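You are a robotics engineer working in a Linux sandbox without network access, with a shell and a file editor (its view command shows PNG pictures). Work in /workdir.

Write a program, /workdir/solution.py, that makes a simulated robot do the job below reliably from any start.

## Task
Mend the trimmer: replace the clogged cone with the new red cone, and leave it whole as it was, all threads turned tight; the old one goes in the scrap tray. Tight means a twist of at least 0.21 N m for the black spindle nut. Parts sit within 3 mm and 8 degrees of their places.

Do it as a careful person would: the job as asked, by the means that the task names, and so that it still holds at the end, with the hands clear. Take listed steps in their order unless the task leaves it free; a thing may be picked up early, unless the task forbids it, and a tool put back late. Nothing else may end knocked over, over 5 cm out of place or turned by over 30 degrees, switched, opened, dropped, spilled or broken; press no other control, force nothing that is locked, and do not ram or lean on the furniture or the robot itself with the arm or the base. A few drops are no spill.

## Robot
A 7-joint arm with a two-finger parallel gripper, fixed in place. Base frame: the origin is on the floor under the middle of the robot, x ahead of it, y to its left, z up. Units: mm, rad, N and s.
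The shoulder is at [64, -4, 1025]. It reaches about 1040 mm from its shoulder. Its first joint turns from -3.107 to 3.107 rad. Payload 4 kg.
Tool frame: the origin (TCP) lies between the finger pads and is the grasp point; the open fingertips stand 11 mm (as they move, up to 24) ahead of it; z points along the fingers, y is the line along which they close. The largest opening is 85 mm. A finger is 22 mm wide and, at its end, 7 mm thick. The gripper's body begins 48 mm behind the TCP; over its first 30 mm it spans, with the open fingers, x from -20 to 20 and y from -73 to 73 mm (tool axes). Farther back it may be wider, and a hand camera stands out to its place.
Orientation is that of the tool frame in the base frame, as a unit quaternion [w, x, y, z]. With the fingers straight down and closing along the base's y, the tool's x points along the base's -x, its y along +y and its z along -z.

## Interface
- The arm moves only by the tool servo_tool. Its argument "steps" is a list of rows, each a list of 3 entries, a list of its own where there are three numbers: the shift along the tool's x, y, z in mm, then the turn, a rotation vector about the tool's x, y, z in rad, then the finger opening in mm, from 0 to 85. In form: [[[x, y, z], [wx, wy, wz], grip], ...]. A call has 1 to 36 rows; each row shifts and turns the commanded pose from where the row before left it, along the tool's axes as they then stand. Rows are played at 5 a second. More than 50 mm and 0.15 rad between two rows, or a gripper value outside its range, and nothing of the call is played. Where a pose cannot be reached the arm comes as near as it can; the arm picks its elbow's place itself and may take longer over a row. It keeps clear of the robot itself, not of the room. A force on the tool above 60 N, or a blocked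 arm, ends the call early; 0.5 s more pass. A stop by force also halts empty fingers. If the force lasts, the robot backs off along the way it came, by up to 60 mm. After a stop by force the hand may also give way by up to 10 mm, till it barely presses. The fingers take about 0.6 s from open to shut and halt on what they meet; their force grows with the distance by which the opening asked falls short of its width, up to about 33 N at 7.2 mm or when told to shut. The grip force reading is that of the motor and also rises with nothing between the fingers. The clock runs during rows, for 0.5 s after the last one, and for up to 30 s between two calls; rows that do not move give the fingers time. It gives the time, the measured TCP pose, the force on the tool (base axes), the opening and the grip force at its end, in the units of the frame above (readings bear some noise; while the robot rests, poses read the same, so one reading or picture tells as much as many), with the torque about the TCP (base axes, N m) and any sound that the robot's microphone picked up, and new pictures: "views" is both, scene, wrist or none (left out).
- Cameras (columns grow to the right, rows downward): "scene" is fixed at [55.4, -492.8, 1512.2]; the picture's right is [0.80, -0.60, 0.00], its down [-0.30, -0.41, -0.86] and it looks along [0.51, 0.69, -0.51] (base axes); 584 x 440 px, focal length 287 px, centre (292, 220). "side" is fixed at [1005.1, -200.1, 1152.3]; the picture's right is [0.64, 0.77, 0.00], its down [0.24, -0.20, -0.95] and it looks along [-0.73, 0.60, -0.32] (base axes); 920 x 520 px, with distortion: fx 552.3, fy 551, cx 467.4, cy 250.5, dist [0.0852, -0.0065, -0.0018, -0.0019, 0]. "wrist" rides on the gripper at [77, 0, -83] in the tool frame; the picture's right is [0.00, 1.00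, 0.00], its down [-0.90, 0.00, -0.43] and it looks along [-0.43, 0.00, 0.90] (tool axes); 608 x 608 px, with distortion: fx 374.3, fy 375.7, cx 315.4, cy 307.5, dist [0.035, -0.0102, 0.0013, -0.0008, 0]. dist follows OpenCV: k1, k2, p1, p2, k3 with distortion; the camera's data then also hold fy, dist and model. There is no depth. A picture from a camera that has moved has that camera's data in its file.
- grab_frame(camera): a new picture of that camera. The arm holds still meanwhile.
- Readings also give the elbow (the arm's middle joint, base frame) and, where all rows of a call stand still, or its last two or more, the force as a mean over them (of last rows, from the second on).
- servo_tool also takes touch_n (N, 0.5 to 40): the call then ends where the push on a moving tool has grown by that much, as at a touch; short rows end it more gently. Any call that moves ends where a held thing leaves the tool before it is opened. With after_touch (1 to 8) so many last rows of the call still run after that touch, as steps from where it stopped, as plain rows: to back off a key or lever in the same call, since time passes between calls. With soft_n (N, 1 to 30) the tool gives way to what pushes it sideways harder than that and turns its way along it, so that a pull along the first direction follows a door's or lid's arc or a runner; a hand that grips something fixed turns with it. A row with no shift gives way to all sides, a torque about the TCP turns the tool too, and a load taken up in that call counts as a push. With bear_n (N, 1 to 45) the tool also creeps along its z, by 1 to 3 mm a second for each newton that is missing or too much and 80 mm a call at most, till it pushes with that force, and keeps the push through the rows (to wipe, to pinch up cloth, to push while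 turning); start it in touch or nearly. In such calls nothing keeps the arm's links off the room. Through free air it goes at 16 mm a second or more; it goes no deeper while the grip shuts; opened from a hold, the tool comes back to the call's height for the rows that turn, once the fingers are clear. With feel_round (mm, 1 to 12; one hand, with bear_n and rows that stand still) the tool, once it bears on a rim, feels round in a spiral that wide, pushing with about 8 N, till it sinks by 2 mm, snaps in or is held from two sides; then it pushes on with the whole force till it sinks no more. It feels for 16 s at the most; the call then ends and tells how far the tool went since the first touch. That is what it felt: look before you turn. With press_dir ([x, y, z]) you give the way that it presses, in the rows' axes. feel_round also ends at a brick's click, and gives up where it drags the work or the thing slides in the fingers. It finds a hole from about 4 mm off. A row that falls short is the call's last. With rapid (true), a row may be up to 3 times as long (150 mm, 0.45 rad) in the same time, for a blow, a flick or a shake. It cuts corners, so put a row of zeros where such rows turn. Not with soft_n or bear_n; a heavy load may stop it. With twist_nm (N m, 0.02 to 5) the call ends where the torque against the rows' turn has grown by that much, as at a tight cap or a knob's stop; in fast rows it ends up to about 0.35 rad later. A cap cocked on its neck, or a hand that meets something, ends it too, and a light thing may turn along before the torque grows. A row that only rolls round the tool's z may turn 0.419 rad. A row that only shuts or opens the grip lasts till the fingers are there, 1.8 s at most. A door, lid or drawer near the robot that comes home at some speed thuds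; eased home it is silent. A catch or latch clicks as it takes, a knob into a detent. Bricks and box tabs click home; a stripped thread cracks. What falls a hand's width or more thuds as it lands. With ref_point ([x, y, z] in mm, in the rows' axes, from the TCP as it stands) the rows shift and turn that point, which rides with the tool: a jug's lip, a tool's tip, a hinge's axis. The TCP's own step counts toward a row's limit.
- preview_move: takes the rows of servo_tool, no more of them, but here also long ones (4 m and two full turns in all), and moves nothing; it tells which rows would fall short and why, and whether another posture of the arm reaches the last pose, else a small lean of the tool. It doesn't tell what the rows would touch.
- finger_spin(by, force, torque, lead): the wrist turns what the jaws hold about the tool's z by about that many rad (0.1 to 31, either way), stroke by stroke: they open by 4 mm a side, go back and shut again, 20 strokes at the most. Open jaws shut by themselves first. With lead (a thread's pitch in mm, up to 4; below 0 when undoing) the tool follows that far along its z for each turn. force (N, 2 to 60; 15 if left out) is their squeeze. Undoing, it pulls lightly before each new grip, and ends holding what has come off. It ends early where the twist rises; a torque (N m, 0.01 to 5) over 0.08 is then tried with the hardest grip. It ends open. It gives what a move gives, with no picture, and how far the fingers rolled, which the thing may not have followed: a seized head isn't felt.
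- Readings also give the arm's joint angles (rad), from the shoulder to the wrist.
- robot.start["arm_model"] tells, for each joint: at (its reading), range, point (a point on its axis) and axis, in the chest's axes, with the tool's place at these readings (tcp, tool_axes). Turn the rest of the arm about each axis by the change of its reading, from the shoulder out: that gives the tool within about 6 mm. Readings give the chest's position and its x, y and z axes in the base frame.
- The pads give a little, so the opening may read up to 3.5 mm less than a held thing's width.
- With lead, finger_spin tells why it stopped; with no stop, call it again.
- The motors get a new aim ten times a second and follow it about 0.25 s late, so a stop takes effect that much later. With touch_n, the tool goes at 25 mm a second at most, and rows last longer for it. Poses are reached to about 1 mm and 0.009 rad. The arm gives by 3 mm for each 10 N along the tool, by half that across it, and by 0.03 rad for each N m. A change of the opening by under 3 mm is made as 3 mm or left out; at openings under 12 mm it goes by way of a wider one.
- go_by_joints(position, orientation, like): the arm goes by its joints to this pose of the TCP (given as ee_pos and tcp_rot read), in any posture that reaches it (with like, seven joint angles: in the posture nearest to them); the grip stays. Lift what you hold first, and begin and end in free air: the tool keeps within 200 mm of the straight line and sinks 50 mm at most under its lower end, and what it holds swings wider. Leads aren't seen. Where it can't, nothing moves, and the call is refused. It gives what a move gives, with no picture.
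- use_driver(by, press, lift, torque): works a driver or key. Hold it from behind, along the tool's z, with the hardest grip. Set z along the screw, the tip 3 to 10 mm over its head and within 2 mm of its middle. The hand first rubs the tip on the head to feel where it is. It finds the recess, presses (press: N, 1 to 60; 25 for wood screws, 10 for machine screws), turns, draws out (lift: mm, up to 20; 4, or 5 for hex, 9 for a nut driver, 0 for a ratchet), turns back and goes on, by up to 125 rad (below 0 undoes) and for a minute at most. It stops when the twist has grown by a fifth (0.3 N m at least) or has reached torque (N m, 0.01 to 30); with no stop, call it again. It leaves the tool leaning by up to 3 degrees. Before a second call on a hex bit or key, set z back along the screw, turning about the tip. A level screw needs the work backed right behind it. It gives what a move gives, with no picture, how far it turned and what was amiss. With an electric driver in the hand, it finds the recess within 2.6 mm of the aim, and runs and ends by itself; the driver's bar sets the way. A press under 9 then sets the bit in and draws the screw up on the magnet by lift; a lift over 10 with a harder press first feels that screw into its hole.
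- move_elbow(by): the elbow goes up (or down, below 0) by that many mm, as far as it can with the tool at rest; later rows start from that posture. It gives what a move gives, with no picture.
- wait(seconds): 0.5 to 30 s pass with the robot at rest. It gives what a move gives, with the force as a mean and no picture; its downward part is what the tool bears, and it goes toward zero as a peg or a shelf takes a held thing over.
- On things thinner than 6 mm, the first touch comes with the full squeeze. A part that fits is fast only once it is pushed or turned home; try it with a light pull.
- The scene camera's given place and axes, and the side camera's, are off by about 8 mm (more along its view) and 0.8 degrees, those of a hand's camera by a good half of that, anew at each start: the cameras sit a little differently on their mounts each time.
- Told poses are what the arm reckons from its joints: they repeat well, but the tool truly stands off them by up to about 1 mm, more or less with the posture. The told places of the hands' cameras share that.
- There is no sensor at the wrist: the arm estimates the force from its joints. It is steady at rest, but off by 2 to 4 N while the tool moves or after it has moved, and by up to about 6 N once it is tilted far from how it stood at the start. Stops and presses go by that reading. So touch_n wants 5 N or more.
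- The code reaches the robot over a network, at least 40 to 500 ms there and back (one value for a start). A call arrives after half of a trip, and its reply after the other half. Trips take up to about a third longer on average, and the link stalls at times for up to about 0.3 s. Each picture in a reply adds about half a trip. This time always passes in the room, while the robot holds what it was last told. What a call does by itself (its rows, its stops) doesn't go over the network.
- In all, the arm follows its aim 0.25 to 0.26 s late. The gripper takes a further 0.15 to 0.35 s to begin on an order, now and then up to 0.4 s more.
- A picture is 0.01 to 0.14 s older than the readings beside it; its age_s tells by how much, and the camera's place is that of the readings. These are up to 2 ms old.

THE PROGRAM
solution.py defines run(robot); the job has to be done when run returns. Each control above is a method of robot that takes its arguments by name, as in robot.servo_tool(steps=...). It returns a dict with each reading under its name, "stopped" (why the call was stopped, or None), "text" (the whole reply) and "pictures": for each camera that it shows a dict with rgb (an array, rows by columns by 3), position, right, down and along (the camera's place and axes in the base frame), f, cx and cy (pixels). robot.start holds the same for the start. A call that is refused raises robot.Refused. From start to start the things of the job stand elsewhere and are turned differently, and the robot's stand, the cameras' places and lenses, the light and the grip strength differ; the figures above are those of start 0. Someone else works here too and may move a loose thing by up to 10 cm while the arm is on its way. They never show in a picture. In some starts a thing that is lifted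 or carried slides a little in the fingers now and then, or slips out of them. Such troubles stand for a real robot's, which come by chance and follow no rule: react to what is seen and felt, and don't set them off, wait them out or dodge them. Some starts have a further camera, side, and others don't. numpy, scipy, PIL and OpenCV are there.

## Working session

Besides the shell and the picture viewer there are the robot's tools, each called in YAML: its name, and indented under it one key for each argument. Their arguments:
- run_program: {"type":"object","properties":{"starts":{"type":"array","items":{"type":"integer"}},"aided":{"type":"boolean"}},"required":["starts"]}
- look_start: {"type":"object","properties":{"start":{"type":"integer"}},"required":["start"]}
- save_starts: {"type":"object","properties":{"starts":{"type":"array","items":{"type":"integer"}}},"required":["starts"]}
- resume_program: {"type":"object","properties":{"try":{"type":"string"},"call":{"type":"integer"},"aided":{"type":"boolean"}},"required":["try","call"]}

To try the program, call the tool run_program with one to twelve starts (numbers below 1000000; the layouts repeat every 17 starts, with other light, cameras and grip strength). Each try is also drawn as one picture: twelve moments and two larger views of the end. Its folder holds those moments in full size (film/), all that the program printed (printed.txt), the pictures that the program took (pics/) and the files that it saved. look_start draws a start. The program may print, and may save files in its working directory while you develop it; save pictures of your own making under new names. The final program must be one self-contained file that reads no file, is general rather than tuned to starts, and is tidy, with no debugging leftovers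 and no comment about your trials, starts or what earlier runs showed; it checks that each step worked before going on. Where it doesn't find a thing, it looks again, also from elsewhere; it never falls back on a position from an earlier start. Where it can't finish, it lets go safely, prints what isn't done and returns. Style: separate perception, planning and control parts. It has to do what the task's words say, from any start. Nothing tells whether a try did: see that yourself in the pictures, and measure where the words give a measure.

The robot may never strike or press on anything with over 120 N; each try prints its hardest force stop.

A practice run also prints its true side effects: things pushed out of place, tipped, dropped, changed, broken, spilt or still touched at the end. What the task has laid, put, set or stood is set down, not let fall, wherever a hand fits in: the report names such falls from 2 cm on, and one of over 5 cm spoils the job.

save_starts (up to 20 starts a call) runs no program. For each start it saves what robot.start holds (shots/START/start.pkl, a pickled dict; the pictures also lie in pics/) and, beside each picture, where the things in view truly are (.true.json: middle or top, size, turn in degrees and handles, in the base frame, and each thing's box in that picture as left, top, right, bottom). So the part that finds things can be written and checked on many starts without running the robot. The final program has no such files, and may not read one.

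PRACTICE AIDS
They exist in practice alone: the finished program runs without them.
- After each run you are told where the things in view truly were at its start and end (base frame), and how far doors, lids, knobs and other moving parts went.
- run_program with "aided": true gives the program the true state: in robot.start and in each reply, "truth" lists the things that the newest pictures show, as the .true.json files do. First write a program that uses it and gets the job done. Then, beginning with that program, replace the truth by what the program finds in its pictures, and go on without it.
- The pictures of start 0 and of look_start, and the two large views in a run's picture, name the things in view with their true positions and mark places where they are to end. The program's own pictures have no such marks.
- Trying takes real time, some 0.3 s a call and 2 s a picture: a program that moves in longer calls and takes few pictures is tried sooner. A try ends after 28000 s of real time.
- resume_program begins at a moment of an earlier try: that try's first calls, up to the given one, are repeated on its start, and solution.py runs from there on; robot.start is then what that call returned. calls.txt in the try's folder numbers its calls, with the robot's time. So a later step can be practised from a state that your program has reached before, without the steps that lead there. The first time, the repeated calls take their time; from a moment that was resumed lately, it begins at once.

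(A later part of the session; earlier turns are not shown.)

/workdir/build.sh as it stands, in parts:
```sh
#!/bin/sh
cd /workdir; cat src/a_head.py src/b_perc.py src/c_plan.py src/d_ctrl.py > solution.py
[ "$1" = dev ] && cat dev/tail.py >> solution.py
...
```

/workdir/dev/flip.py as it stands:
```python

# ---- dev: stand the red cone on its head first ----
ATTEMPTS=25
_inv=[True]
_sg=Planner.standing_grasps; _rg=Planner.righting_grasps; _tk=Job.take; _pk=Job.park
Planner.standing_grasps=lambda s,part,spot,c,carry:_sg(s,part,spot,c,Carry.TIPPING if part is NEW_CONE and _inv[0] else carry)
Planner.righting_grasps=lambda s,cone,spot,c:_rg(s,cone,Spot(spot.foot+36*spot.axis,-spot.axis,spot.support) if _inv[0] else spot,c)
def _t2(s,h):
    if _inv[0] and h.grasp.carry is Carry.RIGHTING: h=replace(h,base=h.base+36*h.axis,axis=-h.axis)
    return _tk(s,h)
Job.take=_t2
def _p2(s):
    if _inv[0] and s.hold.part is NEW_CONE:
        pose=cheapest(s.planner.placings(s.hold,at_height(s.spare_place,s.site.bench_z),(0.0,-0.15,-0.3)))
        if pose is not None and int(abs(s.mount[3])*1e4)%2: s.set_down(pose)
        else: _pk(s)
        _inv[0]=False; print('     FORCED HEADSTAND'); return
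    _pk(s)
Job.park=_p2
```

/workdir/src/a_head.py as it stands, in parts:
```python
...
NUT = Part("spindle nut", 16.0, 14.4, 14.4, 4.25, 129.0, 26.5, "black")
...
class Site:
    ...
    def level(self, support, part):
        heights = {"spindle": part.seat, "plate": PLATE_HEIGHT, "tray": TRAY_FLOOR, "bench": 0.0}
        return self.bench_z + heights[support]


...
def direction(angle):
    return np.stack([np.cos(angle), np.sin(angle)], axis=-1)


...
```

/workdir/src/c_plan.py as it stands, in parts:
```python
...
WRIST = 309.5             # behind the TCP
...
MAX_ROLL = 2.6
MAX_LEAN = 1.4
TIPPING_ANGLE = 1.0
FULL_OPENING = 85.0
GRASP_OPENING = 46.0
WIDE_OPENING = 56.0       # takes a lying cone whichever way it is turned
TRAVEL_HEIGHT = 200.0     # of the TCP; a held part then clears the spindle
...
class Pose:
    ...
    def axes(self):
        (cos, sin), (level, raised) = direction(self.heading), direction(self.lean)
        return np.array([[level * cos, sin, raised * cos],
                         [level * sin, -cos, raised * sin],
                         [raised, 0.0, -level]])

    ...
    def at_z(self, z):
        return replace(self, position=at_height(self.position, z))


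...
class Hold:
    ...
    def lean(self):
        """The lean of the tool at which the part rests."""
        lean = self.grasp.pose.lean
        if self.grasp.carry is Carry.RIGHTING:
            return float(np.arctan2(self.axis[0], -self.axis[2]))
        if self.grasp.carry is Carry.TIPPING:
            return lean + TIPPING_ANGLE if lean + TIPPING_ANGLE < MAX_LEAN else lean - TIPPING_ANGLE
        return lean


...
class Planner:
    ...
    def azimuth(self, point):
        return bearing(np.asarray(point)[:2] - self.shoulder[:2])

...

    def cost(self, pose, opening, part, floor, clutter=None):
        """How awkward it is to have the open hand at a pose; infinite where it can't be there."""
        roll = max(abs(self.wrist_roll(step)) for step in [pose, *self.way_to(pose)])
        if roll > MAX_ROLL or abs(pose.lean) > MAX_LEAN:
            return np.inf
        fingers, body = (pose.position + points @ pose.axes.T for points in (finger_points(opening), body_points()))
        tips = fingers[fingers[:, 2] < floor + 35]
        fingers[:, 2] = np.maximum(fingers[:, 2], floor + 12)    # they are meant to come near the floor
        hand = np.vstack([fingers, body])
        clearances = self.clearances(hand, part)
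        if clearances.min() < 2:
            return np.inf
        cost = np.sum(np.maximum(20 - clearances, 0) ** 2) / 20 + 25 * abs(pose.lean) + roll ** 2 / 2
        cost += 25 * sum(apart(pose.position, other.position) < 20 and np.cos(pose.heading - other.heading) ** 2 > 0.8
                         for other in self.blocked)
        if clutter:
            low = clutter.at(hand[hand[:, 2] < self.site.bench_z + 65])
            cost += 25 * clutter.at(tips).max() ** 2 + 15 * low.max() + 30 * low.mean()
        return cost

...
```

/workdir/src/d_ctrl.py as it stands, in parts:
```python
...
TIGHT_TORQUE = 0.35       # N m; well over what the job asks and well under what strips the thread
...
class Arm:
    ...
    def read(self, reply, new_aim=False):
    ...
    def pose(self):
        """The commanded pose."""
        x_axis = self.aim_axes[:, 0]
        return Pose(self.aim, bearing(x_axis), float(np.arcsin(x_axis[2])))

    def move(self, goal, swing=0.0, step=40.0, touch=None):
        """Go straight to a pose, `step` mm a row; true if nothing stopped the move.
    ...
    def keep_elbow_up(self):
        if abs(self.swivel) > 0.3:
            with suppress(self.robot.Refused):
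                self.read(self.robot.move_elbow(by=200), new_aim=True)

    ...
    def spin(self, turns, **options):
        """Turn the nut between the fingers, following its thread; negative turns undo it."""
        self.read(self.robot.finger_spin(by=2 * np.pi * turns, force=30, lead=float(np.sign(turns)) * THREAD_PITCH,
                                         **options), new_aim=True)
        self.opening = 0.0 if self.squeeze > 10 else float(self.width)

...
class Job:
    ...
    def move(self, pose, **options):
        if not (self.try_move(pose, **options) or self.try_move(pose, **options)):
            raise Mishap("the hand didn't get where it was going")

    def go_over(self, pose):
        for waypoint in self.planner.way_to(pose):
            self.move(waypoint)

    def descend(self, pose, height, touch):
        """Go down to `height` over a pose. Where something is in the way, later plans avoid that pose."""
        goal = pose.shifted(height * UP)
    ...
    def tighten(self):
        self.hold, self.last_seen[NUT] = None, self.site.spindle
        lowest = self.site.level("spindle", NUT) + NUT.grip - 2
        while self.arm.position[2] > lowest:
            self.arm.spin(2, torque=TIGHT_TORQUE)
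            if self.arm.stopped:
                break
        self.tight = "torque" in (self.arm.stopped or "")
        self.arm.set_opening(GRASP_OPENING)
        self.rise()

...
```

```bash
cd /workdir && sed -n '/^257/,/^283/p' runs/016_start83/log.txt | cut -c1-260; echo; sed -n '/HOLD red cone TIPPING/,/FORCED/p' runs/016_start79/log.txt | head -52 | cut -c1-250
```

```text
257 LOOK spindle [500.0, 367.0, 828.0] t0; steel [470.0, 399.0, 864.0] t0; clogged [596.0, 253.0, 762.0] t0; red [470.0, 400.0, 842.0] t0;
     find_part ('spindle nut', ('plate', [500.4, 366.1, 820.9], ''))
258 servo 4 t720.4 [500.0, 365.6, 940.2] F[0.6, -1.5, 0.7] w85.2/0.1 q[0.4, 1.2, -0.3, 1.3, -1.3] e1338 
259 servo 1 t721.6 [500.1, 365.4, 941.3] F[0.6, -1.2, -0.2] w46.4/0.1 q[0.4, 1.2, -0.3, 1.3, -1.3] e1338 
260 servo 2{'touch_n': 8} t725.0 [500.3, 366.1, 871.8] F[0.2, -1.6, 0.8] w46.4/0.0 q[0.4, 1.3, -0.3, 1.1, -1.2] e1317 
261 LOOK spindle [500.0, 367.0, 828.0] t0; steel [470.0, 399.0, 864.0] t0; clogged [596.0, 253.0, 762.0] t0; red [470.0, 400.0, 842.0] t0;
     find_in_place ('spindle nut', ('plate', [500.5, 366.0, 820.9], ''), [0.9])
262 servo 1{'touch_n': 6} t726.9 [500.4, 365.6, 846.9] F[0.1, -1.4, 0.2] w46.4/0.0 q[0.4, 1.3, -0.4, 1.1, -1.2] e1309 
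263 LOOK spindle [500.0, 367.0, 828.0] t0; steel [470.0, 399.0, 864.0] t0; clogged [596.0, 253.0, 762.0] t0; red [470.0, 400.0, 842.0] t0;
     find_in_place ('spindle nut', ('plate', [500.9, 366.2, 820.9], ''), [0.84])
264 servo 1 t729.0 [500.4, 365.7, 847.3] F[0.1, -1.1, 0.5] w29.6/40.2 q[0.4, 1.3, -0.4, 1.1, -1.2] e1309 
     HOLD spindle nut STANDING [-0. -0. 26.] 0.0 0.0 29.6
265 servo 4 t730.4 [499.8, 365.7, 941.5] F[-0.1, 0.0, -0.6] w29.6/39.5 q[0.4, 1.2, -0.3, 1.3, -1.3] e1338 
266 move_ 0{'by': 200} t731.7 [500.4, 365.9, 941.4] F[0.3, -0.1, -0.1] w29.6/40.2 q[0.3, 1.2, -0.2, 1.3, -1.3] e1343 out of reach, approached as far as the arm can: row 1
267 servo 23 t737.1 [471.3, 398.4, 941.2] F[-0.2, -1.1, -0.1] w29.6/40.1 q[-0.5, 1.2, 0.3, 1.3, 1.3] e1333 
268 servo 1 t737.9 [471.1, 398.4, 929.9] F[-0.3, -0.2, 1.4] w29.6/40.0 q[-0.5, 1.2, 0.3, 1.3, 1.3] e1330 
269 servo 19{'touch_n': 6} t741.6 [470.7, 399.2, 908.7] F[1.1, 0.3, 0.6] w29.6/39.9 q[-0.5, 1.2, 0.3, 1.2, 1.3] e1324 stopped in row 15: the force on the tool changed by as much as was asked; the commanded pose now lie
270 servo 1 t742.5 [470.7, 399.2, 911.9] F[0.9, -0.5, -2.5] w29.6/39.9 q[-0.5, 1.2, 0.3, 1.2, 1.3] e1326 
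271 servo 10{'touch_n': 6} t743.9 [470.7, 399.2, 908.5] F[0.6, -0.3, 0.8] w29.6/39.7 q[-0.5, 1.2, 0.3, 1.2, 1.3] e1324 stopped in row 4: the force on the tool changed by as much as was asked; the commanded pose now lies
272 servo 5{'bear_n': 8} t761.1 [469.3, 401.3, 903.7] F[-0.1, -2.3, 8.3] w29.2/40.2 q[-0.5, 1.2, 0.3, 1.2, 1.3] e1323 the tool went since the first touch: [-1.5, 1.9, -4.9]
273 finge 0{'by': 12.566370614359172} t811.4 [470.1, 400.2, 900.9] F[-0.2, -0.4, -0.9] w44.0/0.1 q[0.2, 1.3, -0.2, 1.2, -1.4] e1334 fingers rolled: 12.566 | strokes: 5
274 finge 0{'by': 12.566370614359172} t873.2 [470.5, 399.7, 897.2] F[0.0, -1.3, 1.6] w44.0/0.1 q[0.2, 1.3, -0.2, 1.2, -1.5] e1334 fingers rolled: 12.566 | strokes: 6
275 finge 0{'by': 12.566370614359172} t935.9 [470.2, 399.9, 893.9] F[0.7, -0.3, -0.8] w44.0/0.1 q[0.2, 1.3, -0.2, 1.1, -1.5] e1334 fingers rolled: 12.566 | strokes: 6
276 servo 1 t937.5 [470.1, 399.9, 893.8] F[0.2, 0.1, 0.0] w47.3/0.1 q[0.2, 1.3, -0.2, 1.1, -1.5] e1334 
277 servo 2 t938.5 [470.3, 400.2, 941.3] F[1.3, -1.4, -0.9] w47.3/0.1 q[0.2, 1.2, -0.1, 1.3, -1.5] e1344 
278 servo 1 t940.0 [470.3, 400.4, 941.1] F[1.2, -0.7, -0.5] w85.2/0.1 q[0.2, 1.2, -0.1, 1.3, -1.5] e1342 
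279 servo 5 t941.6 [471.4, 399.0, 940.5] F[-0.1, -1.5, 1.8] w85.2/0.0 q[0.1, 1.2, -0.0, 1.3, -1.0] e1344 
280 LOOK spindle [470.0, 400.0, 877.0] t0; steel [470.0, 399.0, 864.0] t0; clogged [596.0, 253.0, 762.0] t0; red [470.0, 400.0, 842.0] t0;
     find_part ('spindle nut', ('spindle', [471.0, 398.4, 869.5], ''))
281 servo 5 t943.6 [471.2, 398.0, 940.6] F[1.3, 1.0, -1.3] w85.2/0.1 q[0.2, 1.2, -0.1, 1.3, -1.5] e1343 
282 servo 1 t945.1 [471.1, 398.0, 940.8] F[1.1, 1.0, -1.2] w46.1/0.0 q[0.2, 1.2, -0.1, 1.3, -1.5] e1343 
283 servo 2{'touch_n': 8} t947.5 [470.7, 398.6, 895.8] F[-0.1, -0.1, -0.4] w46.1/0.1 q[0.2, 1.2, -0.1, 1.2, -1.5] e1333 

     HOLD red cone TIPPING [-0.3  0.  29.5] 0.0 1.0 25.7
100 servo 7 t371.6 [481.6, 512.9, 939.2] F[-0.9, 1.7, -0.1] w25.7/32.8 q[0.1, 0.6, -0.1, 1.5, 0.0] e1258 
101 servo 1 t372.3 [482.8, 515.6, 940.3] F[-0.8, 1.9, 1.0] w25.7/32.7 q[0.1, 0.6, -0.1, 1.6, 0.0] e1255 
102 LOOK spindle [632.0, 292.0, 828.0] t0; steel [589.0, 366.0, 824.0] t0; clogged [736.0, 182.0, 762.0] t0; red [484.0, 517.0, 929.0] t0;
103 servo 9 t375.1 [378.4, 563.0, 940.9] F[0.2, 1.6, -0.2] w25.7/32.6 q[0.3, 0.8, -0.2, 1.5, -1.2] e1280 
104 servo 8 t377.2 [396.2, 553.4, 953.0] F[0.4, 1.6, -1.1] w25.7/32.9 q[0.7, 1.0, 0.3, 1.2, -1.6] e1261 the wrist leant on something, up to 33 N | stops so far: 1 | stopped in row 8: the arm was blocked; the commanded pose is now the measured one
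105 servo 2 t378.1 [403.0, 549.6, 959.3] F[-1.3, 0.7, -0.4] w25.7/32.9 q[0.7, 1.0, 0.3, 1.2, -1.6] e1259 the wrist leant on something, up to 37 N | stops so far: 2 | stopped in row 2: the arm was blocked; the commanded pose is now the measured one
Trying again: the hand didn't get where it was going.
106 servo 1 t378.8 [405.9, 546.8, 941.9] F[-0.9, 0.5, 0.1] w25.7/33.1 q[0.7, 1.0, 0.3, 1.2, -1.7] e1245 the wrist leant on something, up to 29 N | stops so far: 2
107 servo 6 t380.6 [397.9, 554.6, 938.3] F[-0.1, 1.5, 0.2] w25.7/32.5 q[0.3, 0.7, -0.2, 1.5, -1.2] e1273 the wrist leant on something, up to 25 N | stops so far: 2
108 servo 3 t382.0 [483.3, 514.3, 938.8] F[-0.2, -0.2, 0.4] w25.7/32.7 q[0.3, 0.6, -0.2, 1.6, -1.2] e1254 stops so far: 2
109 LOOK spindle [632.0, 292.0, 828.0] t0; steel [589.0, 366.0, 824.0] t0; clogged [736.0, 182.0, 762.0] t0; red [484.0, 514.0, 927.0] t0;
110 servo 1 t383.8 [458.7, 501.7, 939.0] F[-2.4, 1.5, 0.2] w25.7/32.5 q[0.3, 0.8, -0.2, 1.5, -1.1] e1284 stops so far: 2
111 servo 8 t385.9 [459.3, 501.9, 939.6] F[-1.1, 1.4, 0.1] w25.7/32.9 q[0.8, 1.3, 0.4, 0.9, -1.7] e1239 stops so far: 2
112 servo 4{'touch_n': 8} t392.7 [458.3, 502.3, 783.8] F[-1.6, 0.9, 0.3] w25.7/32.5 q[0.8, 1.3, 0.3, 0.8, -1.9] e1135 stops so far: 2
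113 servo 19{'touch_n': 6} t395.6 [458.2, 502.4, 766.2] F[-0.5, 1.4, 0.5] w25.7/33.4 q[0.8, 1.3, 0.3, 0.8, -1.9] e1121 stops so far: 2 | stopped in row 12: the force on the tool changed by as much as was asked; the commanded pose now lie
114 servo 1 t396.4 [458.1, 502.7, 769.2] F[0.3, 1.6, -0.5] w25.7/32.7 q[0.8, 1.3, 0.3, 0.8, -1.9] e1123 stops so far: 2
115 servo 12{'touch_n': 6} t397.9 [458.2, 502.3, 766.0] F[-2.2, 1.4, 0.9] w25.7/33.0 q[0.8, 1.3, 0.3, 0.8, -1.9] e1121 stops so far: 2 | stopped in row 5: the force on the tool changed by as much as was asked; the commanded pose now lies
116 servo 1 t399.1 [458.9, 502.3, 766.2] F[-1.4, 2.3, 0.8] w46.4/0.1 q[0.8, 1.3, 0.3, 0.8, -1.9] e1121 stops so far: 2
117 servo 7 t401.0 [458.6, 502.5, 940.6] F[-0.4, 1.2, -0.9] w46.4/0.0 q[0.8, 1.3, 0.4, 1.0, -1.7] e1239 stops so far: 2
118 servo 8 t403.3 [459.1, 502.0, 939.7] F[0.1, 2.0, 0.8] w46.4/0.1 q[0.3, 0.8, -0.2, 1.5, -1.1] e1284 stops so far: 2
119 servo 1 t404.4 [458.9, 502.1, 939.6] F[-0.3, 2.2, 0.7] w85.0/0.0 q[0.3, 0.8, -0.2, 1.5, -1.1] e1284 stops so far: 2
120 servo 16 t408.2 [459.1, 502.4, 939.6] F[0.3, 1.8, -0.2] w85.0/0.1 q[-0.2, 0.8, 0.1, 1.5, 0.9] e1285 stops so far: 2
121 LOOK spindle [632.0, 292.0, 828.0] t0; steel [589.0, 366.0, 824.0] t0; clogged [736.0, 182.0, 762.0] t0; red [464.0, 502.0, 752.0] t96;
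     find_part ('red cone', ('bench', [480.3, 494.6, 753.9], [-0.95, 0.3, -0.11]))
122 servo 16 t413.4 [467.7, 498.8, 939.1] F[-1.7, 2.2, -0.7] w85.0/0.2 q[0.3, 0.8, -0.2, 1.5, -1.1] e1279 stops so far: 2
123 servo 3 t414.7 [468.7, 499.1, 939.7] F[-0.8, 2.1, 1.6] w85.0/0.0 q[0.1, 0.3, -0.5, 1.9, -1.1] e1193 stops so far: 2
124 servo 1 t415.9 [468.6, 499.1, 939.5] F[-0.9, 1.7, 1.8] w46.4/0.0 q[0.1, 0.3, -0.5, 1.9, -1.1] e1193 stops so far: 2
125 servo 4{'touch_n': 8} t421.5 [467.2, 498.3, 812.8] F[-0.2, 2.7, 0.7] w46.4/0.0 q[0.1, 0.6, -0.4, 1.6, -0.9] e1175 stops so far: 2
126 LOOK spindle [632.0, 292.0, 828.0] t0; steel [589.0, 366.0, 824.0] t0; clogged [736.0, 182.0, 762.0] t0; red [464.0, 502.0, 752.0] t96;
     find_in_place ('red cone', ('bench', [480.0, 494.8, 753.9], [-0.94, 0.31, -0.11]), [])
127 servo 2{'touch_n': 6} t424.0 [467.6, 498.4, 768.7] F[0.1, 2.5, 0.4] w46.4/0.1 q[0.1, 0.6, -0.4, 1.5, -0.9] e1155 stops so far: 2
128 servo 1 t425.7 [467.6, 498.5, 769.8] F[-0.2, 2.1, 1.5] w25.4/32.6 q[0.1, 0.6, -0.4, 1.5, -0.9] e1155 stops so far: 2
     HOLD red cone RIGHTING [-13.7  -0.2  26.1] -0.4 1.06 25.4
129 servo 7 t427.6 [468.0, 498.1, 940.7] F[-0.2, 1.2, -0.6] w25.4/33.0 q[0.1, 0.3, -0.4, 1.9, -1.1] e1194 stops so far: 2
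130 servo 3 t428.9 [467.7, 499.1, 940.9] F[-0.3, 2.4, 0.5] w25.4/32.9 q[0.3, 0.8, -0.2, 1.5, -1.1] e1281 stops so far: 2
131 servo 3 t430.2 [469.0, 524.7, 940.0] F[-0.2, 1.8, -0.2] w25.4/32.4 q[0.3, 0.6, -0.3, 1.6, -1.4] e1254 stops so far: 2
132 servo 8 t432.3 [471.3, 523.5, 941.5] F[-0.6, 0.7, -1.2] w25.4/32.4 q[0.8, 0.6, 0.3, 1.6, -1.7] e1135 the wrist leant on something, up to 10 N | stops so far: 2
133 servo 1 t433.1 [470.4, 523.8, 938.9] F[-1.9, 0.4, -0.4] w25.4/32.6 q[0.8, 0.6, 0.3, 1.6, -1.7] e1136 the wrist leant on something, up to 11 N | stops so far: 2
134 servo 4{'touch_n': 8} t434.2 [470.3, 523.6, 932.1] F[-1.7, 1.3, -0.6] w25.4/33.3 q[0.8, 0.6, 0.3, 1.6, -1.8] e1134 the wrist leant on something, up to 33 N | stops so far: 3 | stopped in row 1: the arm was blocked; the commanded pose is now the m
Trying again: the hand met something on its way down.
135 servo 1 t435.2 [470.5, 523.4, 936.5] F[-1.1, 1.4, -0.8] w25.4/32.8 q[0.8, 0.6, 0.3, 1.6, -1.7] e1134 the wrist leant on something, up to 21 N | stops so far: 4 | stopped in row 1: the arm was blocked; the commanded pose is now the measured one
136 servo 8 t437.5 [469.6, 523.4, 940.3] F[-0.6, 2.8, 0.0] w25.4/33.0 q[0.3, 0.6, -0.3, 1.6, -1.4] e1255 stops so far: 4
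137 move_ 0{'by': 200} t438.4 [469.6, 523.4, 939.9] F[-0.4, 2.9, -0.1] w25.4/32.5 q[0.3, 0.6, -0.3, 1.6, -1.4] e1255 out of reach, approached as far as the arm can: row 1 | stops so far: 4
138 servo 4 t439.8 [466.8, 517.4, 939.8] F[-1.4, 1.1, 0.8] w25.4/32.8 q[0.2, 0.7, -0.2, 1.5, -0.9] e1266 stops so far: 4
139 servo 8 t442.0 [466.9, 517.1, 939.6] F[-1.9, 1.4, -0.8] w25.4/32.9 q[0.9, 1.4, 0.4, 0.7, -1.7] e1235 stops so far: 4
140 servo 4{'touch_n': 8} t449.3 [468.6, 519.5, 808.1] F[-0.8, 2.7, -1.8] w25.4/32.6 q[0.8, 1.4, 0.5, 0.6, -2.0] e1151 the forearm leant on something, up to 81 N | hardest press of base, trunk or arm so far: 77 N | stops so far: 5 | stopped in row 4:
Trying again: the hand met something on its way down.
141 servo 6 t451.0 [469.0, 519.2, 940.8] F[-2.2, 1.9, -1.2] w25.4/32.6 q[0.8, 1.4, 0.5, 0.8, -1.7] e1243 hardest press of base, trunk or arm so far: 77 N | stops so far: 5
142 servo 8 t453.2 [468.3, 519.9, 939.8] F[-0.8, 3.6, 0.0] w25.4/32.5 q[0.2, 0.6, -0.2, 1.5, -1.0] e1262 hardest press of base, trunk or arm so far: 77 N | stops so far: 5
143 servo 13 t456.4 [483.2, 503.2, 940.4] F[-1.0, 1.5, -0.2] w25.4/32.1 q[-0.1, 0.7, 0.1, 1.5, 0.7] e1267 hardest press of base, trunk or arm so far: 77 N | stops so far: 5
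144 servo 7 t458.6 [482.9, 503.5, 940.3] F[-1.3, 2.9, -0.7] w25.4/32.9 q[-0.9, 1.6, -0.4, 0.3, 1.4] e1294 hardest press of base, trunk or arm so far: 77 N | stops so far: 5
```

```bash
cd /workdir && grep -c leant runs/01[2-6]*/log.txt | grep -v ':0'; grep -n leant runs/01[46]*/log.txt | grep -v 016_start79 | cut -c1-260; echo; grep -h "finge 0{'by': 12" runs/015*/log.txt | sed -E 's/F\[.*e1[0-9]+//' | cut -c1-200 | head -50
```

```text
runs/016_start79/log.txt:13

149 finge 0{'by': 12.566370614359172} t527.8 [540.9, 400.4, 901.2]  fingers rolled: 12.566 | strokes: 5
150 finge 0{'by': 12.566370614359172} t589.6 [541.1, 398.9, 898.5]  fingers rolled: 12.566 | strokes: 5
151 finge 0{'by': 12.566370614359172} t649.5 [540.4, 399.9, 896.5]  fingers rolled: 12.566 | strokes: 5
152 finge 0{'by': 12.566370614359172} t662.0 [540.9, 400.8, 896.5]  fingers rolled: 0.035 | strokes: 2 | stopped: the twist at the wrist rose to the torque asked for
205 finge 0{'by': 12.566370614359172} t711.2 [541.2, 400.2, 901.1]  fingers rolled: 12.566 | strokes: 5
206 finge 0{'by': 12.566370614359172} t773.2 [541.0, 400.3, 899.0]  fingers rolled: 12.566 | strokes: 5
207 finge 0{'by': 12.566370614359172} t834.4 [540.9, 400.3, 897.1]  fingers rolled: 12.566 | strokes: 5
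208 finge 0{'by': 12.566370614359172} t846.6 [540.8, 400.5, 897.0]  fingers rolled: 0.035 | strokes: 2 | stopped: the twist at the wrist rose to the torque asked for
151 finge 0{'by': 12.566370614359172} t537.8 [470.0, 400.6, 901.8]  fingers rolled: 12.566 | strokes: 5
152 finge 0{'by': 12.566370614359172} t599.6 [469.9, 400.6, 900.2]  fingers rolled: 12.566 | strokes: 6
153 finge 0{'by': 12.566370614359172} t661.5 [470.0, 400.8, 898.3]  fingers rolled: 12.566 | strokes: 6
154 finge 0{'by': 12.566370614359172} t673.9 [470.0, 400.9, 898.3]  fingers rolled: 0.192 | strokes: 2 | stopped: the twist at the wrist rose to the torque asked for
145 finge 0{'by': 12.566370614359172} t568.3 [540.3, 470.7, 899.8]  fingers rolled: 12.566 | strokes: 5
146 finge 0{'by': 12.566370614359172} t629.0 [540.2, 471.0, 897.5]  fingers rolled: 12.566 | strokes: 5
147 finge 0{'by': 12.566370614359172} t689.0 [540.0, 469.3, 894.6]  fingers rolled: 12.566 | strokes: 5
148 finge 0{'by': 12.566370614359172} t714.8 [540.7, 470.9, 894.1]  fingers rolled: 1.641 | strokes: 3 | stopped: the twist at the wrist rose to the torque asked for
154 finge 0{'by': 12.566370614359172} t535.9 [505.1, 363.8, 900.7]  fingers rolled: 12.566 | strokes: 5
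155 finge 0{'by': 12.566370614359172} t598.7 [505.5, 363.4, 898.8]  fingers rolled: 12.566 | strokes: 6
156 finge 0{'by': 12.566370614359172} t661.1 [505.2, 363.4, 896.9]  fingers rolled: 12.566 | strokes: 6
157 finge 0{'by': 12.566370614359172} t673.0 [505.5, 363.4, 897.2]  fingers rolled: 0.035 | strokes: 2 | stopped: the twist at the wrist rose to the torque asked for
163 finge 0{'by': 12.566370614359172} t596.7 [505.8, 363.0, 901.1]  fingers rolled: 12.566 | strokes: 5
164 finge 0{'by': 12.566370614359172} t659.6 [505.4, 363.5, 900.6]  fingers rolled: 12.566 | strokes: 6
165 finge 0{'by': 12.566370614359172} t721.3 [505.3, 363.4, 899.5]  fingers rolled: 12.566 | strokes: 6
166 finge 0{'by': 12.566370614359172} t733.5 [505.2, 363.7, 899.4]  fingers rolled: 0.017 | strokes: 2 | stopped: the twist at the wrist rose to the torque asked for
156 finge 0{'by': 12.566370614359172} t596.3 [576.3, 293.5, 898.0]  fingers rolled: 12.566 | strokes: 5
157 finge 0{'by': 12.566370614359172} t657.6 [576.8, 292.9, 897.1]  fingers rolled: 12.566 | strokes: 6
158 finge 0{'by': 12.566370614359172} t720.6 [576.4, 293.4, 895.5]  fingers rolled: 12.566 | strokes: 6
159 finge 0{'by': 12.566370614359172} t732.6 [576.2, 293.1, 895.2]  fingers rolled: 0.017 | strokes: 2 | stopped: the twist at the wrist rose to the torque asked for
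146 finge 0{'by': 12.566370614359172} t574.2 [541.3, 469.5, 900.6]  fingers rolled: 12.566 | strokes: 5
147 finge 0{'by': 12.566370614359172} t635.8 [541.6, 470.6, 898.9]  fingers rolled: 12.566 | strokes: 5
148 finge 0{'by': 12.566370614359172} t697.2 [541.2, 470.8, 897.8]  fingers rolled: 12.566 | strokes: 5
149 finge 0{'by': 12.566370614359172} t709.1 [541.2, 470.0, 897.0]  fingers rolled: 0.017 | strokes: 2 | stopped: the twist at the wrist rose to the torque asked for
151 finge 0{'by': 12.566370614359172} t559.5 [505.3, 293.5, 900.8]  fingers rolled: 12.566 | strokes: 5
152 finge 0{'by': 12.566370614359172} t622.5 [505.3, 293.3, 898.5]  fingers rolled: 12.566 | strokes: 6
153 finge 0{'by': 12.566370614359172} t682.9 [505.1, 293.7, 897.1]  fingers rolled: 12.566 | strokes: 6
154 finge 0{'by': 12.566370614359172} t695.1 [505.1, 294.0, 897.1]  fingers rolled: 0.017 | strokes: 2 | stopped: the twist at the wrist rose to the torque asked for
148 finge 0{'by': 12.566370614359172} t525.4 [540.9, 399.3, 900.3]  fingers rolled: 12.566 | strokes: 5
149 finge 0{'by': 12.566370614359172} t587.0 [541.0, 399.9, 898.7]  fingers rolled: 12.566 | strokes: 6
150 finge 0{'by': 12.566370614359172} t647.0 [540.3, 400.2, 896.3]  fingers rolled: 12.566 | strokes: 5
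151 finge 0{'by': 12.566370614359172} t659.3 [540.3, 400.3, 896.5]  fingers rolled: 0.035 | strokes: 2 | stopped: the twist at the wrist rose to the torque asked for
146 finge 0{'by': 12.566370614359172} t583.5 [664.7, -0.7, 901.6]  fingers rolled: 12.566 | strokes: 5
147 finge 0{'by': 12.566370614359172} t647.1 [664.6, -1.3, 900.2]  fingers rolled: 12.566 | strokes: 6
148 finge 0{'by': 12.566370614359172} t711.9 [664.3, -1.6, 898.5]  fingers rolled: 12.566 | strokes: 6
149 finge 0{'by': 12.566370614359172} t725.3 [664.3, -1.6, 898.7]  fingers rolled: 0.192 | strokes: 2 | stopped: the twist at the wrist rose to the torque asked for
151 finge 0{'by': 12.566370614359172} t576.1 [575.8, 364.8, 899.8]  fingers rolled: 12.566 | strokes: 5
152 finge 0{'by': 12.566370614359172} t637.6 [576.0, 364.6, 898.4]  fingers rolled: 12.566 | strokes: 5
153 finge 0{'by': 12.566370614359172} t699.4 [576.1, 364.3, 895.6]  fingers rolled: 12.566 | strokes: 5
154 finge 0{'by': 12.566370614359172} t711.7 [575.9, 364.2, 895.4]  fingers rolled: 0.035 | strokes: 2 | stopped: the twist at the wrist rose to the torque asked for
```

View /workdir/runs/016_start79/film.png

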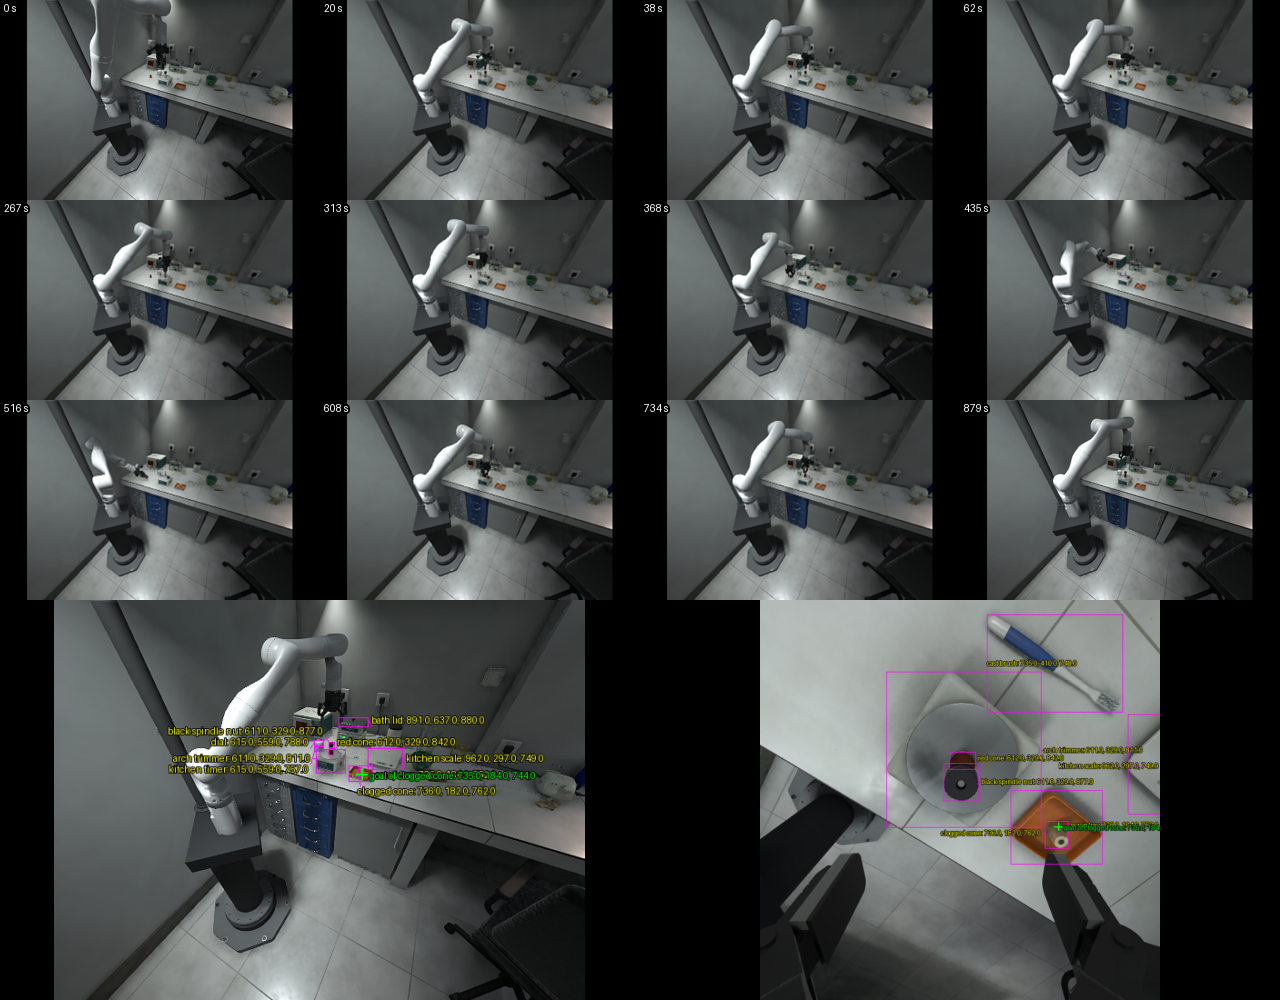

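```bash
cd /workdir && grep -B9 -A12 "isn't where" runs/016_start82/log.txt | cut -c1-230; echo; grep -B7 -A6 "met something" runs/016_start80/log.txt | cut -c1-260
```

```text
     find_part ('spindle nut', ('plate', [567.3, 439.2, 819.7], ''))
217 servo 12 t622.9 [566.9, 439.6, 940.7] F[-0.5, -2.1, -1.5] w85.2/0.1 q[-0.3, 0.6, 0.2, 1.6, 1.5] e1248 
218 servo 1 t625.0 [568.1, 438.4, 939.7] F[0.0, -0.8, -1.8] w46.4/0.0 q[-0.3, 0.6, 0.2, 1.6, 1.5] e1248 
219 servo 2{'touch_n': 8} t628.6 [567.3, 438.3, 869.5] F[0.3, -2.3, -0.1] w46.4/0.0 q[-0.3, 0.7, 0.2, 1.4, 1.5] e1232 
220 LOOK spindle [569.0, 440.0, 828.0] t0; steel [541.0, 470.0, 864.0] t0; clogged [663.0, 323.0, 762.0] t0; red [541.0, 470.0, 842.0] t0;
     find_in_place ('spindle nut', ('plate', [567.8, 439.5, 819.7], ''), [0.77])
221 servo 1{'touch_n': 6} t630.2 [568.3, 438.6, 846.3] F[0.2, -2.4, -1.1] w46.4/0.0 q[-0.3, 0.7, 0.2, 1.4, 1.5] e1225 
222 LOOK spindle [569.0, 440.0, 828.0] t0; steel [541.0, 470.0, 864.0] t0; clogged [663.0, 323.0, 762.0] t0; red [541.0, 470.0, 842.0] t0;
     find_in_place ('spindle nut', None, [0.31])
Trying again: the spindle nut isn't where it was.
223 servo 4 t631.8 [567.6, 438.5, 939.4] F[-1.5, -2.4, -2.0] w46.4/0.0 q[-0.3, 0.5, 0.2, 1.6, 1.5] e1244 
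224 servo 1 t633.1 [567.9, 438.8, 939.8] F[-0.8, -3.0, -1.9] w85.2/0.1 q[-0.3, 0.5, 0.2, 1.6, 1.5] e1243 
225 servo 4 t634.5 [567.1, 439.7, 940.1] F[-0.4, -1.8, -2.1] w85.2/0.1 q[-0.2, 0.6, 0.2, 1.6, 1.0] e1246 
226 LOOK spindle [569.0, 440.0, 828.0] t0; steel [541.0, 470.0, 864.0] t0; clogged [663.0, 323.0, 762.0] t0; red [541.0, 470.0, 842.0] t0;
     find_part ('spindle nut', ('plate', [567.7, 439.2, 819.7], ''))
227 servo 18 t640.1 [567.4, 439.2, 939.9] F[-0.6, -2.4, -1.5] w85.2/0.0 q[0.2, 0.6, -0.2, 1.6, -1.4] e1250 
228 servo 1 t641.4 [567.5, 439.2, 940.1] F[-0.3, -2.5, -1.4] w46.4/0.1 q[0.2, 0.6, -0.2, 1.6, -1.4] e1250 
229 servo 2{'touch_n': 8} t644.8 [567.7, 439.0, 870.6] F[0.7, -1.9, 1.1] w46.4/0.0 q[0.2, 0.7, -0.2, 1.4, -1.4] e1238 
230 LOOK spindle [569.0, 440.0, 828.0] t0; steel [541.0, 470.0, 864.0] t0; clogged [663.0, 323.0, 762.0] t0; red [541.0, 470.0, 842.0] t0;
     find_in_place ('spindle nut', ('plate', [567.7, 439.8, 819.7], ''), [0.85])
231 servo 1{'touch_n': 6} t646.5 [567.0, 439.9, 845.8] F[-1.5, -2.9, -1.0] w46.4/0.1 q[0.2, 0.8, -0.2, 1.3, -1.4] e1231 
232 LOOK spindle [569.0, 440.0, 828.0] t0; steel [541.0, 470.0, 864.0] t0; clogged [663.0, 323.0, 762.0] t0; red [541.0, 470.0, 842.0] t0;

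     find_part ('spindle nut', ('plate', [565.4, 368.0, 820.2], ''))
 53 servo 2 t295.8 [539.2, 400.3, 939.8] F[2.2, -1.4, 0.4] w85.2/0.0 q[0.2, 0.9, -0.2, 1.4, -1.2] e1302 
 54 LOOK spindle [567.0, 368.0, 828.0] t0; steel [541.0, 400.0, 864.0] t0; clogged [541.0, 400.0, 842.0] t0; red [401.0, 500.0, 758.0] t0;
     find_part ('flange', ('spindle', [539.8, 400.0, 860.2], ''))
 55 servo 10 t299.7 [539.8, 399.9, 939.4] F[-0.3, 1.7, -1.2] w85.2/0.1 q[-0.1, 0.9, 0.1, 1.4, -0.0] e1304 
 56 servo 1 t301.1 [539.8, 400.0, 940.3] F[-1.0, 1.2, -2.1] w46.3/0.0 q[-0.1, 0.9, 0.1, 1.4, -0.0] e1304 
 57 servo 2{'touch_n': 6} t302.8 [539.8, 400.3, 923.3] F[1.0, 0.7, 0.3] w46.3/0.1 q[-0.1, 0.9, 0.1, 1.3, -0.0] e1301 stopped in row 1: the force on the tool changed by as much as was asked; the commanded pose now lies
Trying again: the hand met something on its way down.
 58 servo 1 t303.6 [539.1, 399.6, 940.5] F[2.8, -0.3, -0.6] w46.3/0.0 q[-0.1, 0.9, 0.1, 1.4, -0.0] e1305 
 59 servo 1 t305.1 [539.2, 399.7, 940.6] F[2.9, -0.2, -0.4] w85.2/0.0 q[-0.1, 0.9, 0.1, 1.4, -0.0] e1305 
 60 servo 8 t307.4 [539.5, 400.3, 940.5] F[2.2, -0.7, 2.7] w85.2/0.2 q[-0.3, 0.9, 0.2, 1.4, 0.9] e1299 
 61 LOOK spindle [567.0, 368.0, 828.0] t0; steel [541.0, 400.0, 864.0] t0; clogged [541.0, 400.0, 842.0] t0; red [401.0, 500.0, 758.0] t0;
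     find_part ('flange', ('spindle', [539.8, 400.0, 860.2], ''))
 62 servo 11 t311.5 [539.2, 400.7, 940.1] F[1.3, 0.1, 1.2] w85.2/0.0 q[0.0, 0.9, -0.0, 1.4, -0.5] e1303 
```

```bash
cd /workdir && python - <<'E'
def sub(p,a,b):
    s=open(p).read(); assert s.count(a)==1,(p,a); open(p,'w').write(s.replace(a,b))
p='src/c_plan.py'
sub(p,"""MAX_LEAN = 1.4
TIPPING_ANGLE = 1.0
""","""MAX_LEAN = 1.4
MAX_BENCH_LEAN = 1.1      # the gripper's body then still clears the bench
TIPPING_ANGLE = 1.0
LANE = 170.0              # how far the wrist may swing freely to each side of the way to the trimmer
""")
sub(p,"""            return lean + TIPPING_ANGLE if lean + TIPPING_ANGLE < MAX_LEAN else lean - TIPPING_ANGLE
""","""            raised = min(lean + TIPPING_ANGLE, MAX_BENCH_LEAN)
            return raised if raised - lean > 0.75 * TIPPING_ANGLE else lean - TIPPING_ANGLE
""")
sub(p,"""    def cost(self, pose, opening, part, floor, clutter=None):
""","""    def straying(self, pose):
        \"\"\"How far a lean swings the wrist out sideways, where a wall might stand unseen.\"\"\"
        across = np.r_[direction(self.azimuth(self.site.spindle) + np.pi / 2), 0]
        tool = (pose.position - self.shoulder) @ across
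        wrist = tool - WRIST * pose.axes[:, 2] @ across
        return max(abs(wrist) - max(abs(tool), LANE), 0.0)

    def cost(self, pose, opening, part, floor, clutter=None):
""")
sub(p,"""        cost = np.sum(np.maximum(20 - clearances, 0) ** 2) / 20 + 25 * abs(pose.lean) + roll ** 2 / 2
""","""        cost = np.sum(np.maximum(20 - clearances, 0) ** 2) / 20
        cost += 25 * abs(pose.lean) + roll ** 2 / 2 + 0.25 * self.straying(pose)
""")
p='src/d_ctrl.py'
sub(p,"""        lowest = self.site.level("spindle", NUT) + NUT.grip - 2
        while self.arm.position[2] > lowest:
            self.arm.spin(2, torque=TIGHT_TORQUE)
            if self.arm.stopped:
                break
""","""        lowest = self.site.level("spindle", NUT) + NUT.grip
        for _ in range(6):
            if self.arm.position[2] < lowest - 1:    # the fingers keep off the flange
                self.move(self.arm.pose.at_z(lowest))
            self.arm.spin(2, torque=TIGHT_TORQUE)
            if self.arm.stopped:
                break
""")
sub(p,"""            self.move(waypoint)

    def descend""","""            self.move(waypoint)
        self.arm.keep_elbow_up()

    def descend""")
E
sed -i 's/        if pose is not None and int(abs(s.mount\[3\])\*1e4)%2: s.set_down(pose)/        if s.hold.grasp.carry is not Carry.RIGHTING: return _pk(s)\n        if pose is not None and int(abs(s.mount[3])*1e4)%2: s.set_down(pose)/' dev/flip.py
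cat dev/t21.py | head -40; ./build.sh dev flip.py
```

```text
from lib import *
import time,pickle
pl=Planner(SHOULDER,Site(np.array([505.,364.]),740.,-np.pi/4))
for roll in (-2,-1,0.5,2): print(roll,round(pl.wrist_roll(Pose(np.array([454.7,338.6,939.5]),pl.azimuth([454.7,338.6])+roll,0)),2),end='; ')
print([ (r,round(pl.wrist_roll(Pose(np.array([454.7,338.6,839.5]),pl.azimuth([454.7,338.6])+r,1.28)),2)) for r in (-.4,-.7,-1,-1.3,-1.6,-1.9,-2.2)])
rng=np.random.default_rng(0)
from collections import Counter
tot=Counter()
for s in range(17):
    T={t['name']:t for t in json.load(open(glob.glob(f'/workdir/shots/{s}/pics/*scene.true.json')[0]))['things']} if 0 else None
    for f in glob.glob(f'/workdir/shots/{s}/pics/*.true.json'):
        d=json.load(open(f)); T=T or {}
        for t in (d if isinstance(d,list) else d.get('things',[])):
            if 'centre' in t or t['name'] not in T: T[t['name']]=t
    g=lambda n: np.array((T[n].get('centre') or T[n].get('middle') or T[n].get('top'))[:2],float)
    sp=g('black spindle nut'); tr=g('scrap tray'); hd=bearing(tr-sp)+0.079
    site=Site(sp,740.,hd,Tray(tr,hd+np.pi/2)); pl=Planner(SHOULDER,site)
    up=Grasp(Pose(np.zeros(3),0.))
    out=[]
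    for part in (NUT,FLANGE):
        p=pl.onto_plate(Hold(part,up,part.grip*UP,-UP)); pl.spots[part]=Spot(at_height(p.position,820),UP,'plate')
    p=pl.into_tray(Hold(OLD_CONE,up,30*UP,-UP)); out.append(('tray',round(apart(tr,SHOULDER)),p and round(p.lean,2)))
    home=Spot(at_height(g('red cone'),740),UP,'bench'); t0=time.time(); gr=pl.grasp(NEW_CONE,home,None); t0=time.time()-t0
    out.append(('red',round(apart(home.foot,SHOULDER)),gr.pose.lean,round(t0,1)))
    for lean in (0,-0.4):
        ly=lying_spot(NEW_CONE,site,'bench',(500,0,0)); gp=fingers_at(at_height([500,0],743),0,lean)
        h=Hold(NEW_CONE,Grasp(gp,Carry.RIGHTING),gp.axes.T@(ly.foot-gp.position),gp.axes.T@ly.axis)
        p=pl.onto_plate(h); out.append(p and (round(p.lean,2),round(wrap(p.heading-pl.azimuth(p.position)),2),round(pl.wrist_roll(p),2)))
    print(s,round(apart(sp,SHOULDER)),*out)
    pickle.dump((sp,hd,tr,home.foot),open(f'/tmp/lay{s}.pkl','wb'))
1364 solution.py
```

```bash
cd /workdir/dev && python t21.py 2>&1 | cut -c1-200; cat t22.py | head -30; timeout 500 python t22.py 2>&1 | tail -22 | cut -c1-200
```

```text
-2 -2.0; -1 -1.0; 0.5 0.5; 2 2.0; [(-0.4, 2.91), (-0.7, 3.11), (-1, -2.9), (-1.3, -2.68), (-1.6, -2.53), (-1.9, inf), (-2.2, inf)]
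0 575 ('tray', 610, 0.0) ('red', 698, 0.15, 0.7) (1.38, np.float64(-1.49), -2.57) (0.98, np.float64(1.08), 2.59)
1 681 ('tray', 722, 0.15) ('red', 616, 0.0, 1.0) (1.38, np.float64(-1.08), -2.59) (0.98, np.float64(0.69), 2.57)
2 575 ('tray', 610, 0.0) ('red', 626, 0.0, 1.0) (1.38, np.float64(-1.49), -2.57) (0.98, np.float64(1.08), 2.59)
3 594 ('tray', 657, 0.0) ('red', 519, 0.0, 1.0) (1.38, np.float64(-1.41), -2.57) (0.98, np.float64(0.98), 2.6)
4 673 ('tray', 687, 0.0) ('red', 642, 0.0, 1.0) (1.38, np.float64(-1.14), -2.56) (0.98, np.float64(-0.7), -2.59)
5 533 ('tray', 588, 0.0) ('red', 489, 0.0, 1.0) (1.38, np.float64(-1.65), -2.6) (0.98, np.float64(-1.3), -2.58)
6 505 ('tray', 526, 0.0) ('red', 551, 0.0, 1.0) (1.38, np.float64(-1.68), -2.41) (0.98, np.float64(-1.59), -2.58)
7 524 ('tray', 529, 0.0) ('red', 414, 0.15, 0.9) (1.38, np.float64(-1.67), -2.35) (0.98, np.float64(-1.33), -2.6)
8 626 ('tray', 657, 0.0) ('red', 663, 0.0, 0.7) (1.38, np.float64(-1.32), -2.54) (0.98, np.float64(-0.88), -2.58)
9 605 ('tray', 620, 0.0) ('red', 634, 0.0, 1.0) (1.38, np.float64(-1.33), -2.59) (0.98, np.float64(-0.98), -2.57)
10 631 ('tray', 676, 0.0) ('red', 620, 0.0, 1.0) (1.38, np.float64(-1.24), -2.59) (0.98, np.float64(-0.89), -2.56)
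11 643 ('tray', 700, 0.15) ('red', 667, 0.0, 0.9) (1.38, np.float64(-1.25), -2.55) (0.98, np.float64(-0.81), -2.58)
12 626 ('tray', 657, 0.0) ('red', 605, 0.0, 1.1) (1.38, np.float64(-1.32), -2.54) (0.98, np.float64(-0.88), -2.58)
13 626 ('tray', 657, 0.0) ('red', 603, 0.0, 1.0) (1.38, np.float64(-1.32), -2.54) (0.98, np.float64(-0.88), -2.58)
14 673 ('tray', 687, 0.0) ('red', 670, 0.0, 0.9) (1.38, np.float64(-1.14), -2.56) (0.98, np.float64(-0.7), -2.59)
15 573 ('tray', 592, 0.0) ('red', 545, 0.0, 1.1) (1.38, np.float64(-1.49), -2.57) (0.98, np.float64(1.08), 2.59)
16 673 ('tray', 687, 0.0) ('red', 754, 0.3, 0.5) (1.38, np.float64(-1.14), -2.56) (0.98, np.float64(-0.7), -2.59)
from lib import *
import pickle
from collections import Counter
rng=np.random.default_rng(1); tot=Counter()
for s in (0,1,4,6,7,16):
    sp,hd,tr,home=pickle.load(open(f'/tmp/lay{s}.pkl','rb'))
    site=Site(sp,740.,hd,Tray(tr,hd+np.pi/2)); pl=Planner(SHOULDER,site)
    up=Grasp(Pose(np.zeros(3),0.))
    for part in (NUT,FLANGE):
        p=pl.onto_plate(Hold(part,up,part.grip*UP,-UP)); pl.spots[part]=Spot(at_height(p.position,820),UP,'plate')
    n=0
    while n<45:
        kind=('wall','plate','free')[n%3]; xy=sp+rng.uniform(-1,1,2)*{'wall':110,'plate':55,'free':220}[kind]
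        sup=site.support_at(xy); post=rng.choice(['up','inv','ly','ly','ly'])
        if sup=='spindle' or (sup=='plate')!=(kind=='plate'): continue
        z=site.level(sup,NEW_CONE)
        spot={'up':Spot(at_height(xy,z),UP,sup),'inv':Spot(at_height(xy,z+36),-UP,sup),'ly':lying_spot(NEW_CONE,site,sup,(*xy,rng.uniform(-4,4)))}[post]
        pts=np.vstack([circle(spot.foot+h*spot.axis,NEW_CONE.radius_at(h),spot.axis) for h in (0,18,36)]); pts[:,2]=np.maximum(pts[:,2],z+8)
        c=pl.clearances(pts,NEW_CONE).min()
        if c<0 or (kind=='wall' and c>7.9 and rng.random()<.8) or (kind=='plate' and not 28<apart(xy,sp)<56): continue
        n+=1; g=pl.grasp(NEW_CONE,spot,None)
        res=g.carry.name if g else 'NONE'
        if g and g.carry is Carry.STANDING:
            h=Hold(NEW_CONE,g,g.pose.axes.T@(spot.foot-g.pose.position),g.pose.axes.T@UP)
            if pl.onto_spindle(h,at_height(sp,824)) is None: res='NOFIT'
        tot[kind,str(post),res]+=1
        if res in('NONE','NOFIT'): print(s,res,kind,sup,post,'rel',turned(xy-sp,-hd).round(),'r',round(apart(xy,SHOULDER)),'ax',round(wrap(bearing(spot.axis)-hd),2),'clear',round(c,1))
for k in sorted(tot): print(k,tot[k])
4 NONE wall bench ly rel [18. 99.] r 772 ax -1.85 clear 8.0
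4 NONE free bench ly rel [-47. 101.] r 774 ax 3.07 clear 8.0
6 NONE wall bench ly rel [ 26. -78.] r 427 ax 3.02 clear 0.2
16 NONE wall bench ly rel [-90.  34.] r 711 ax -0.47 clear 3.3
16 NONE free bench ly rel [-91.  64.] r 740 ax 0.62 clear 4.2
16 NONE wall bench up rel [ 8. 85.] r 757 ax 0.78 clear 4.8
16 NONE wall bench ly rel [ 17. 112.] r 784 ax -2.89 clear 8.0
('free', 'inv', 'TIPPING') 17
('free', 'ly', 'LYING') 35
('free', 'ly', 'NONE') 3
('free', 'ly', 'RIGHTING') 21
('free', 'up', 'STANDING') 14
('plate', 'inv', 'TIPPING') 16
('plate', 'ly', 'LYING') 35
('plate', 'ly', 'RIGHTING') 19
('plate', 'up', 'STANDING') 20
('wall', 'inv', 'TIPPING') 21
('wall', 'ly', 'LYING') 42
('wall', 'ly', 'NONE') 7
('wall', 'ly', 'RIGHTING') 5
('wall', 'up', 'NONE') 3
('wall', 'up', 'STANDING') 12
```

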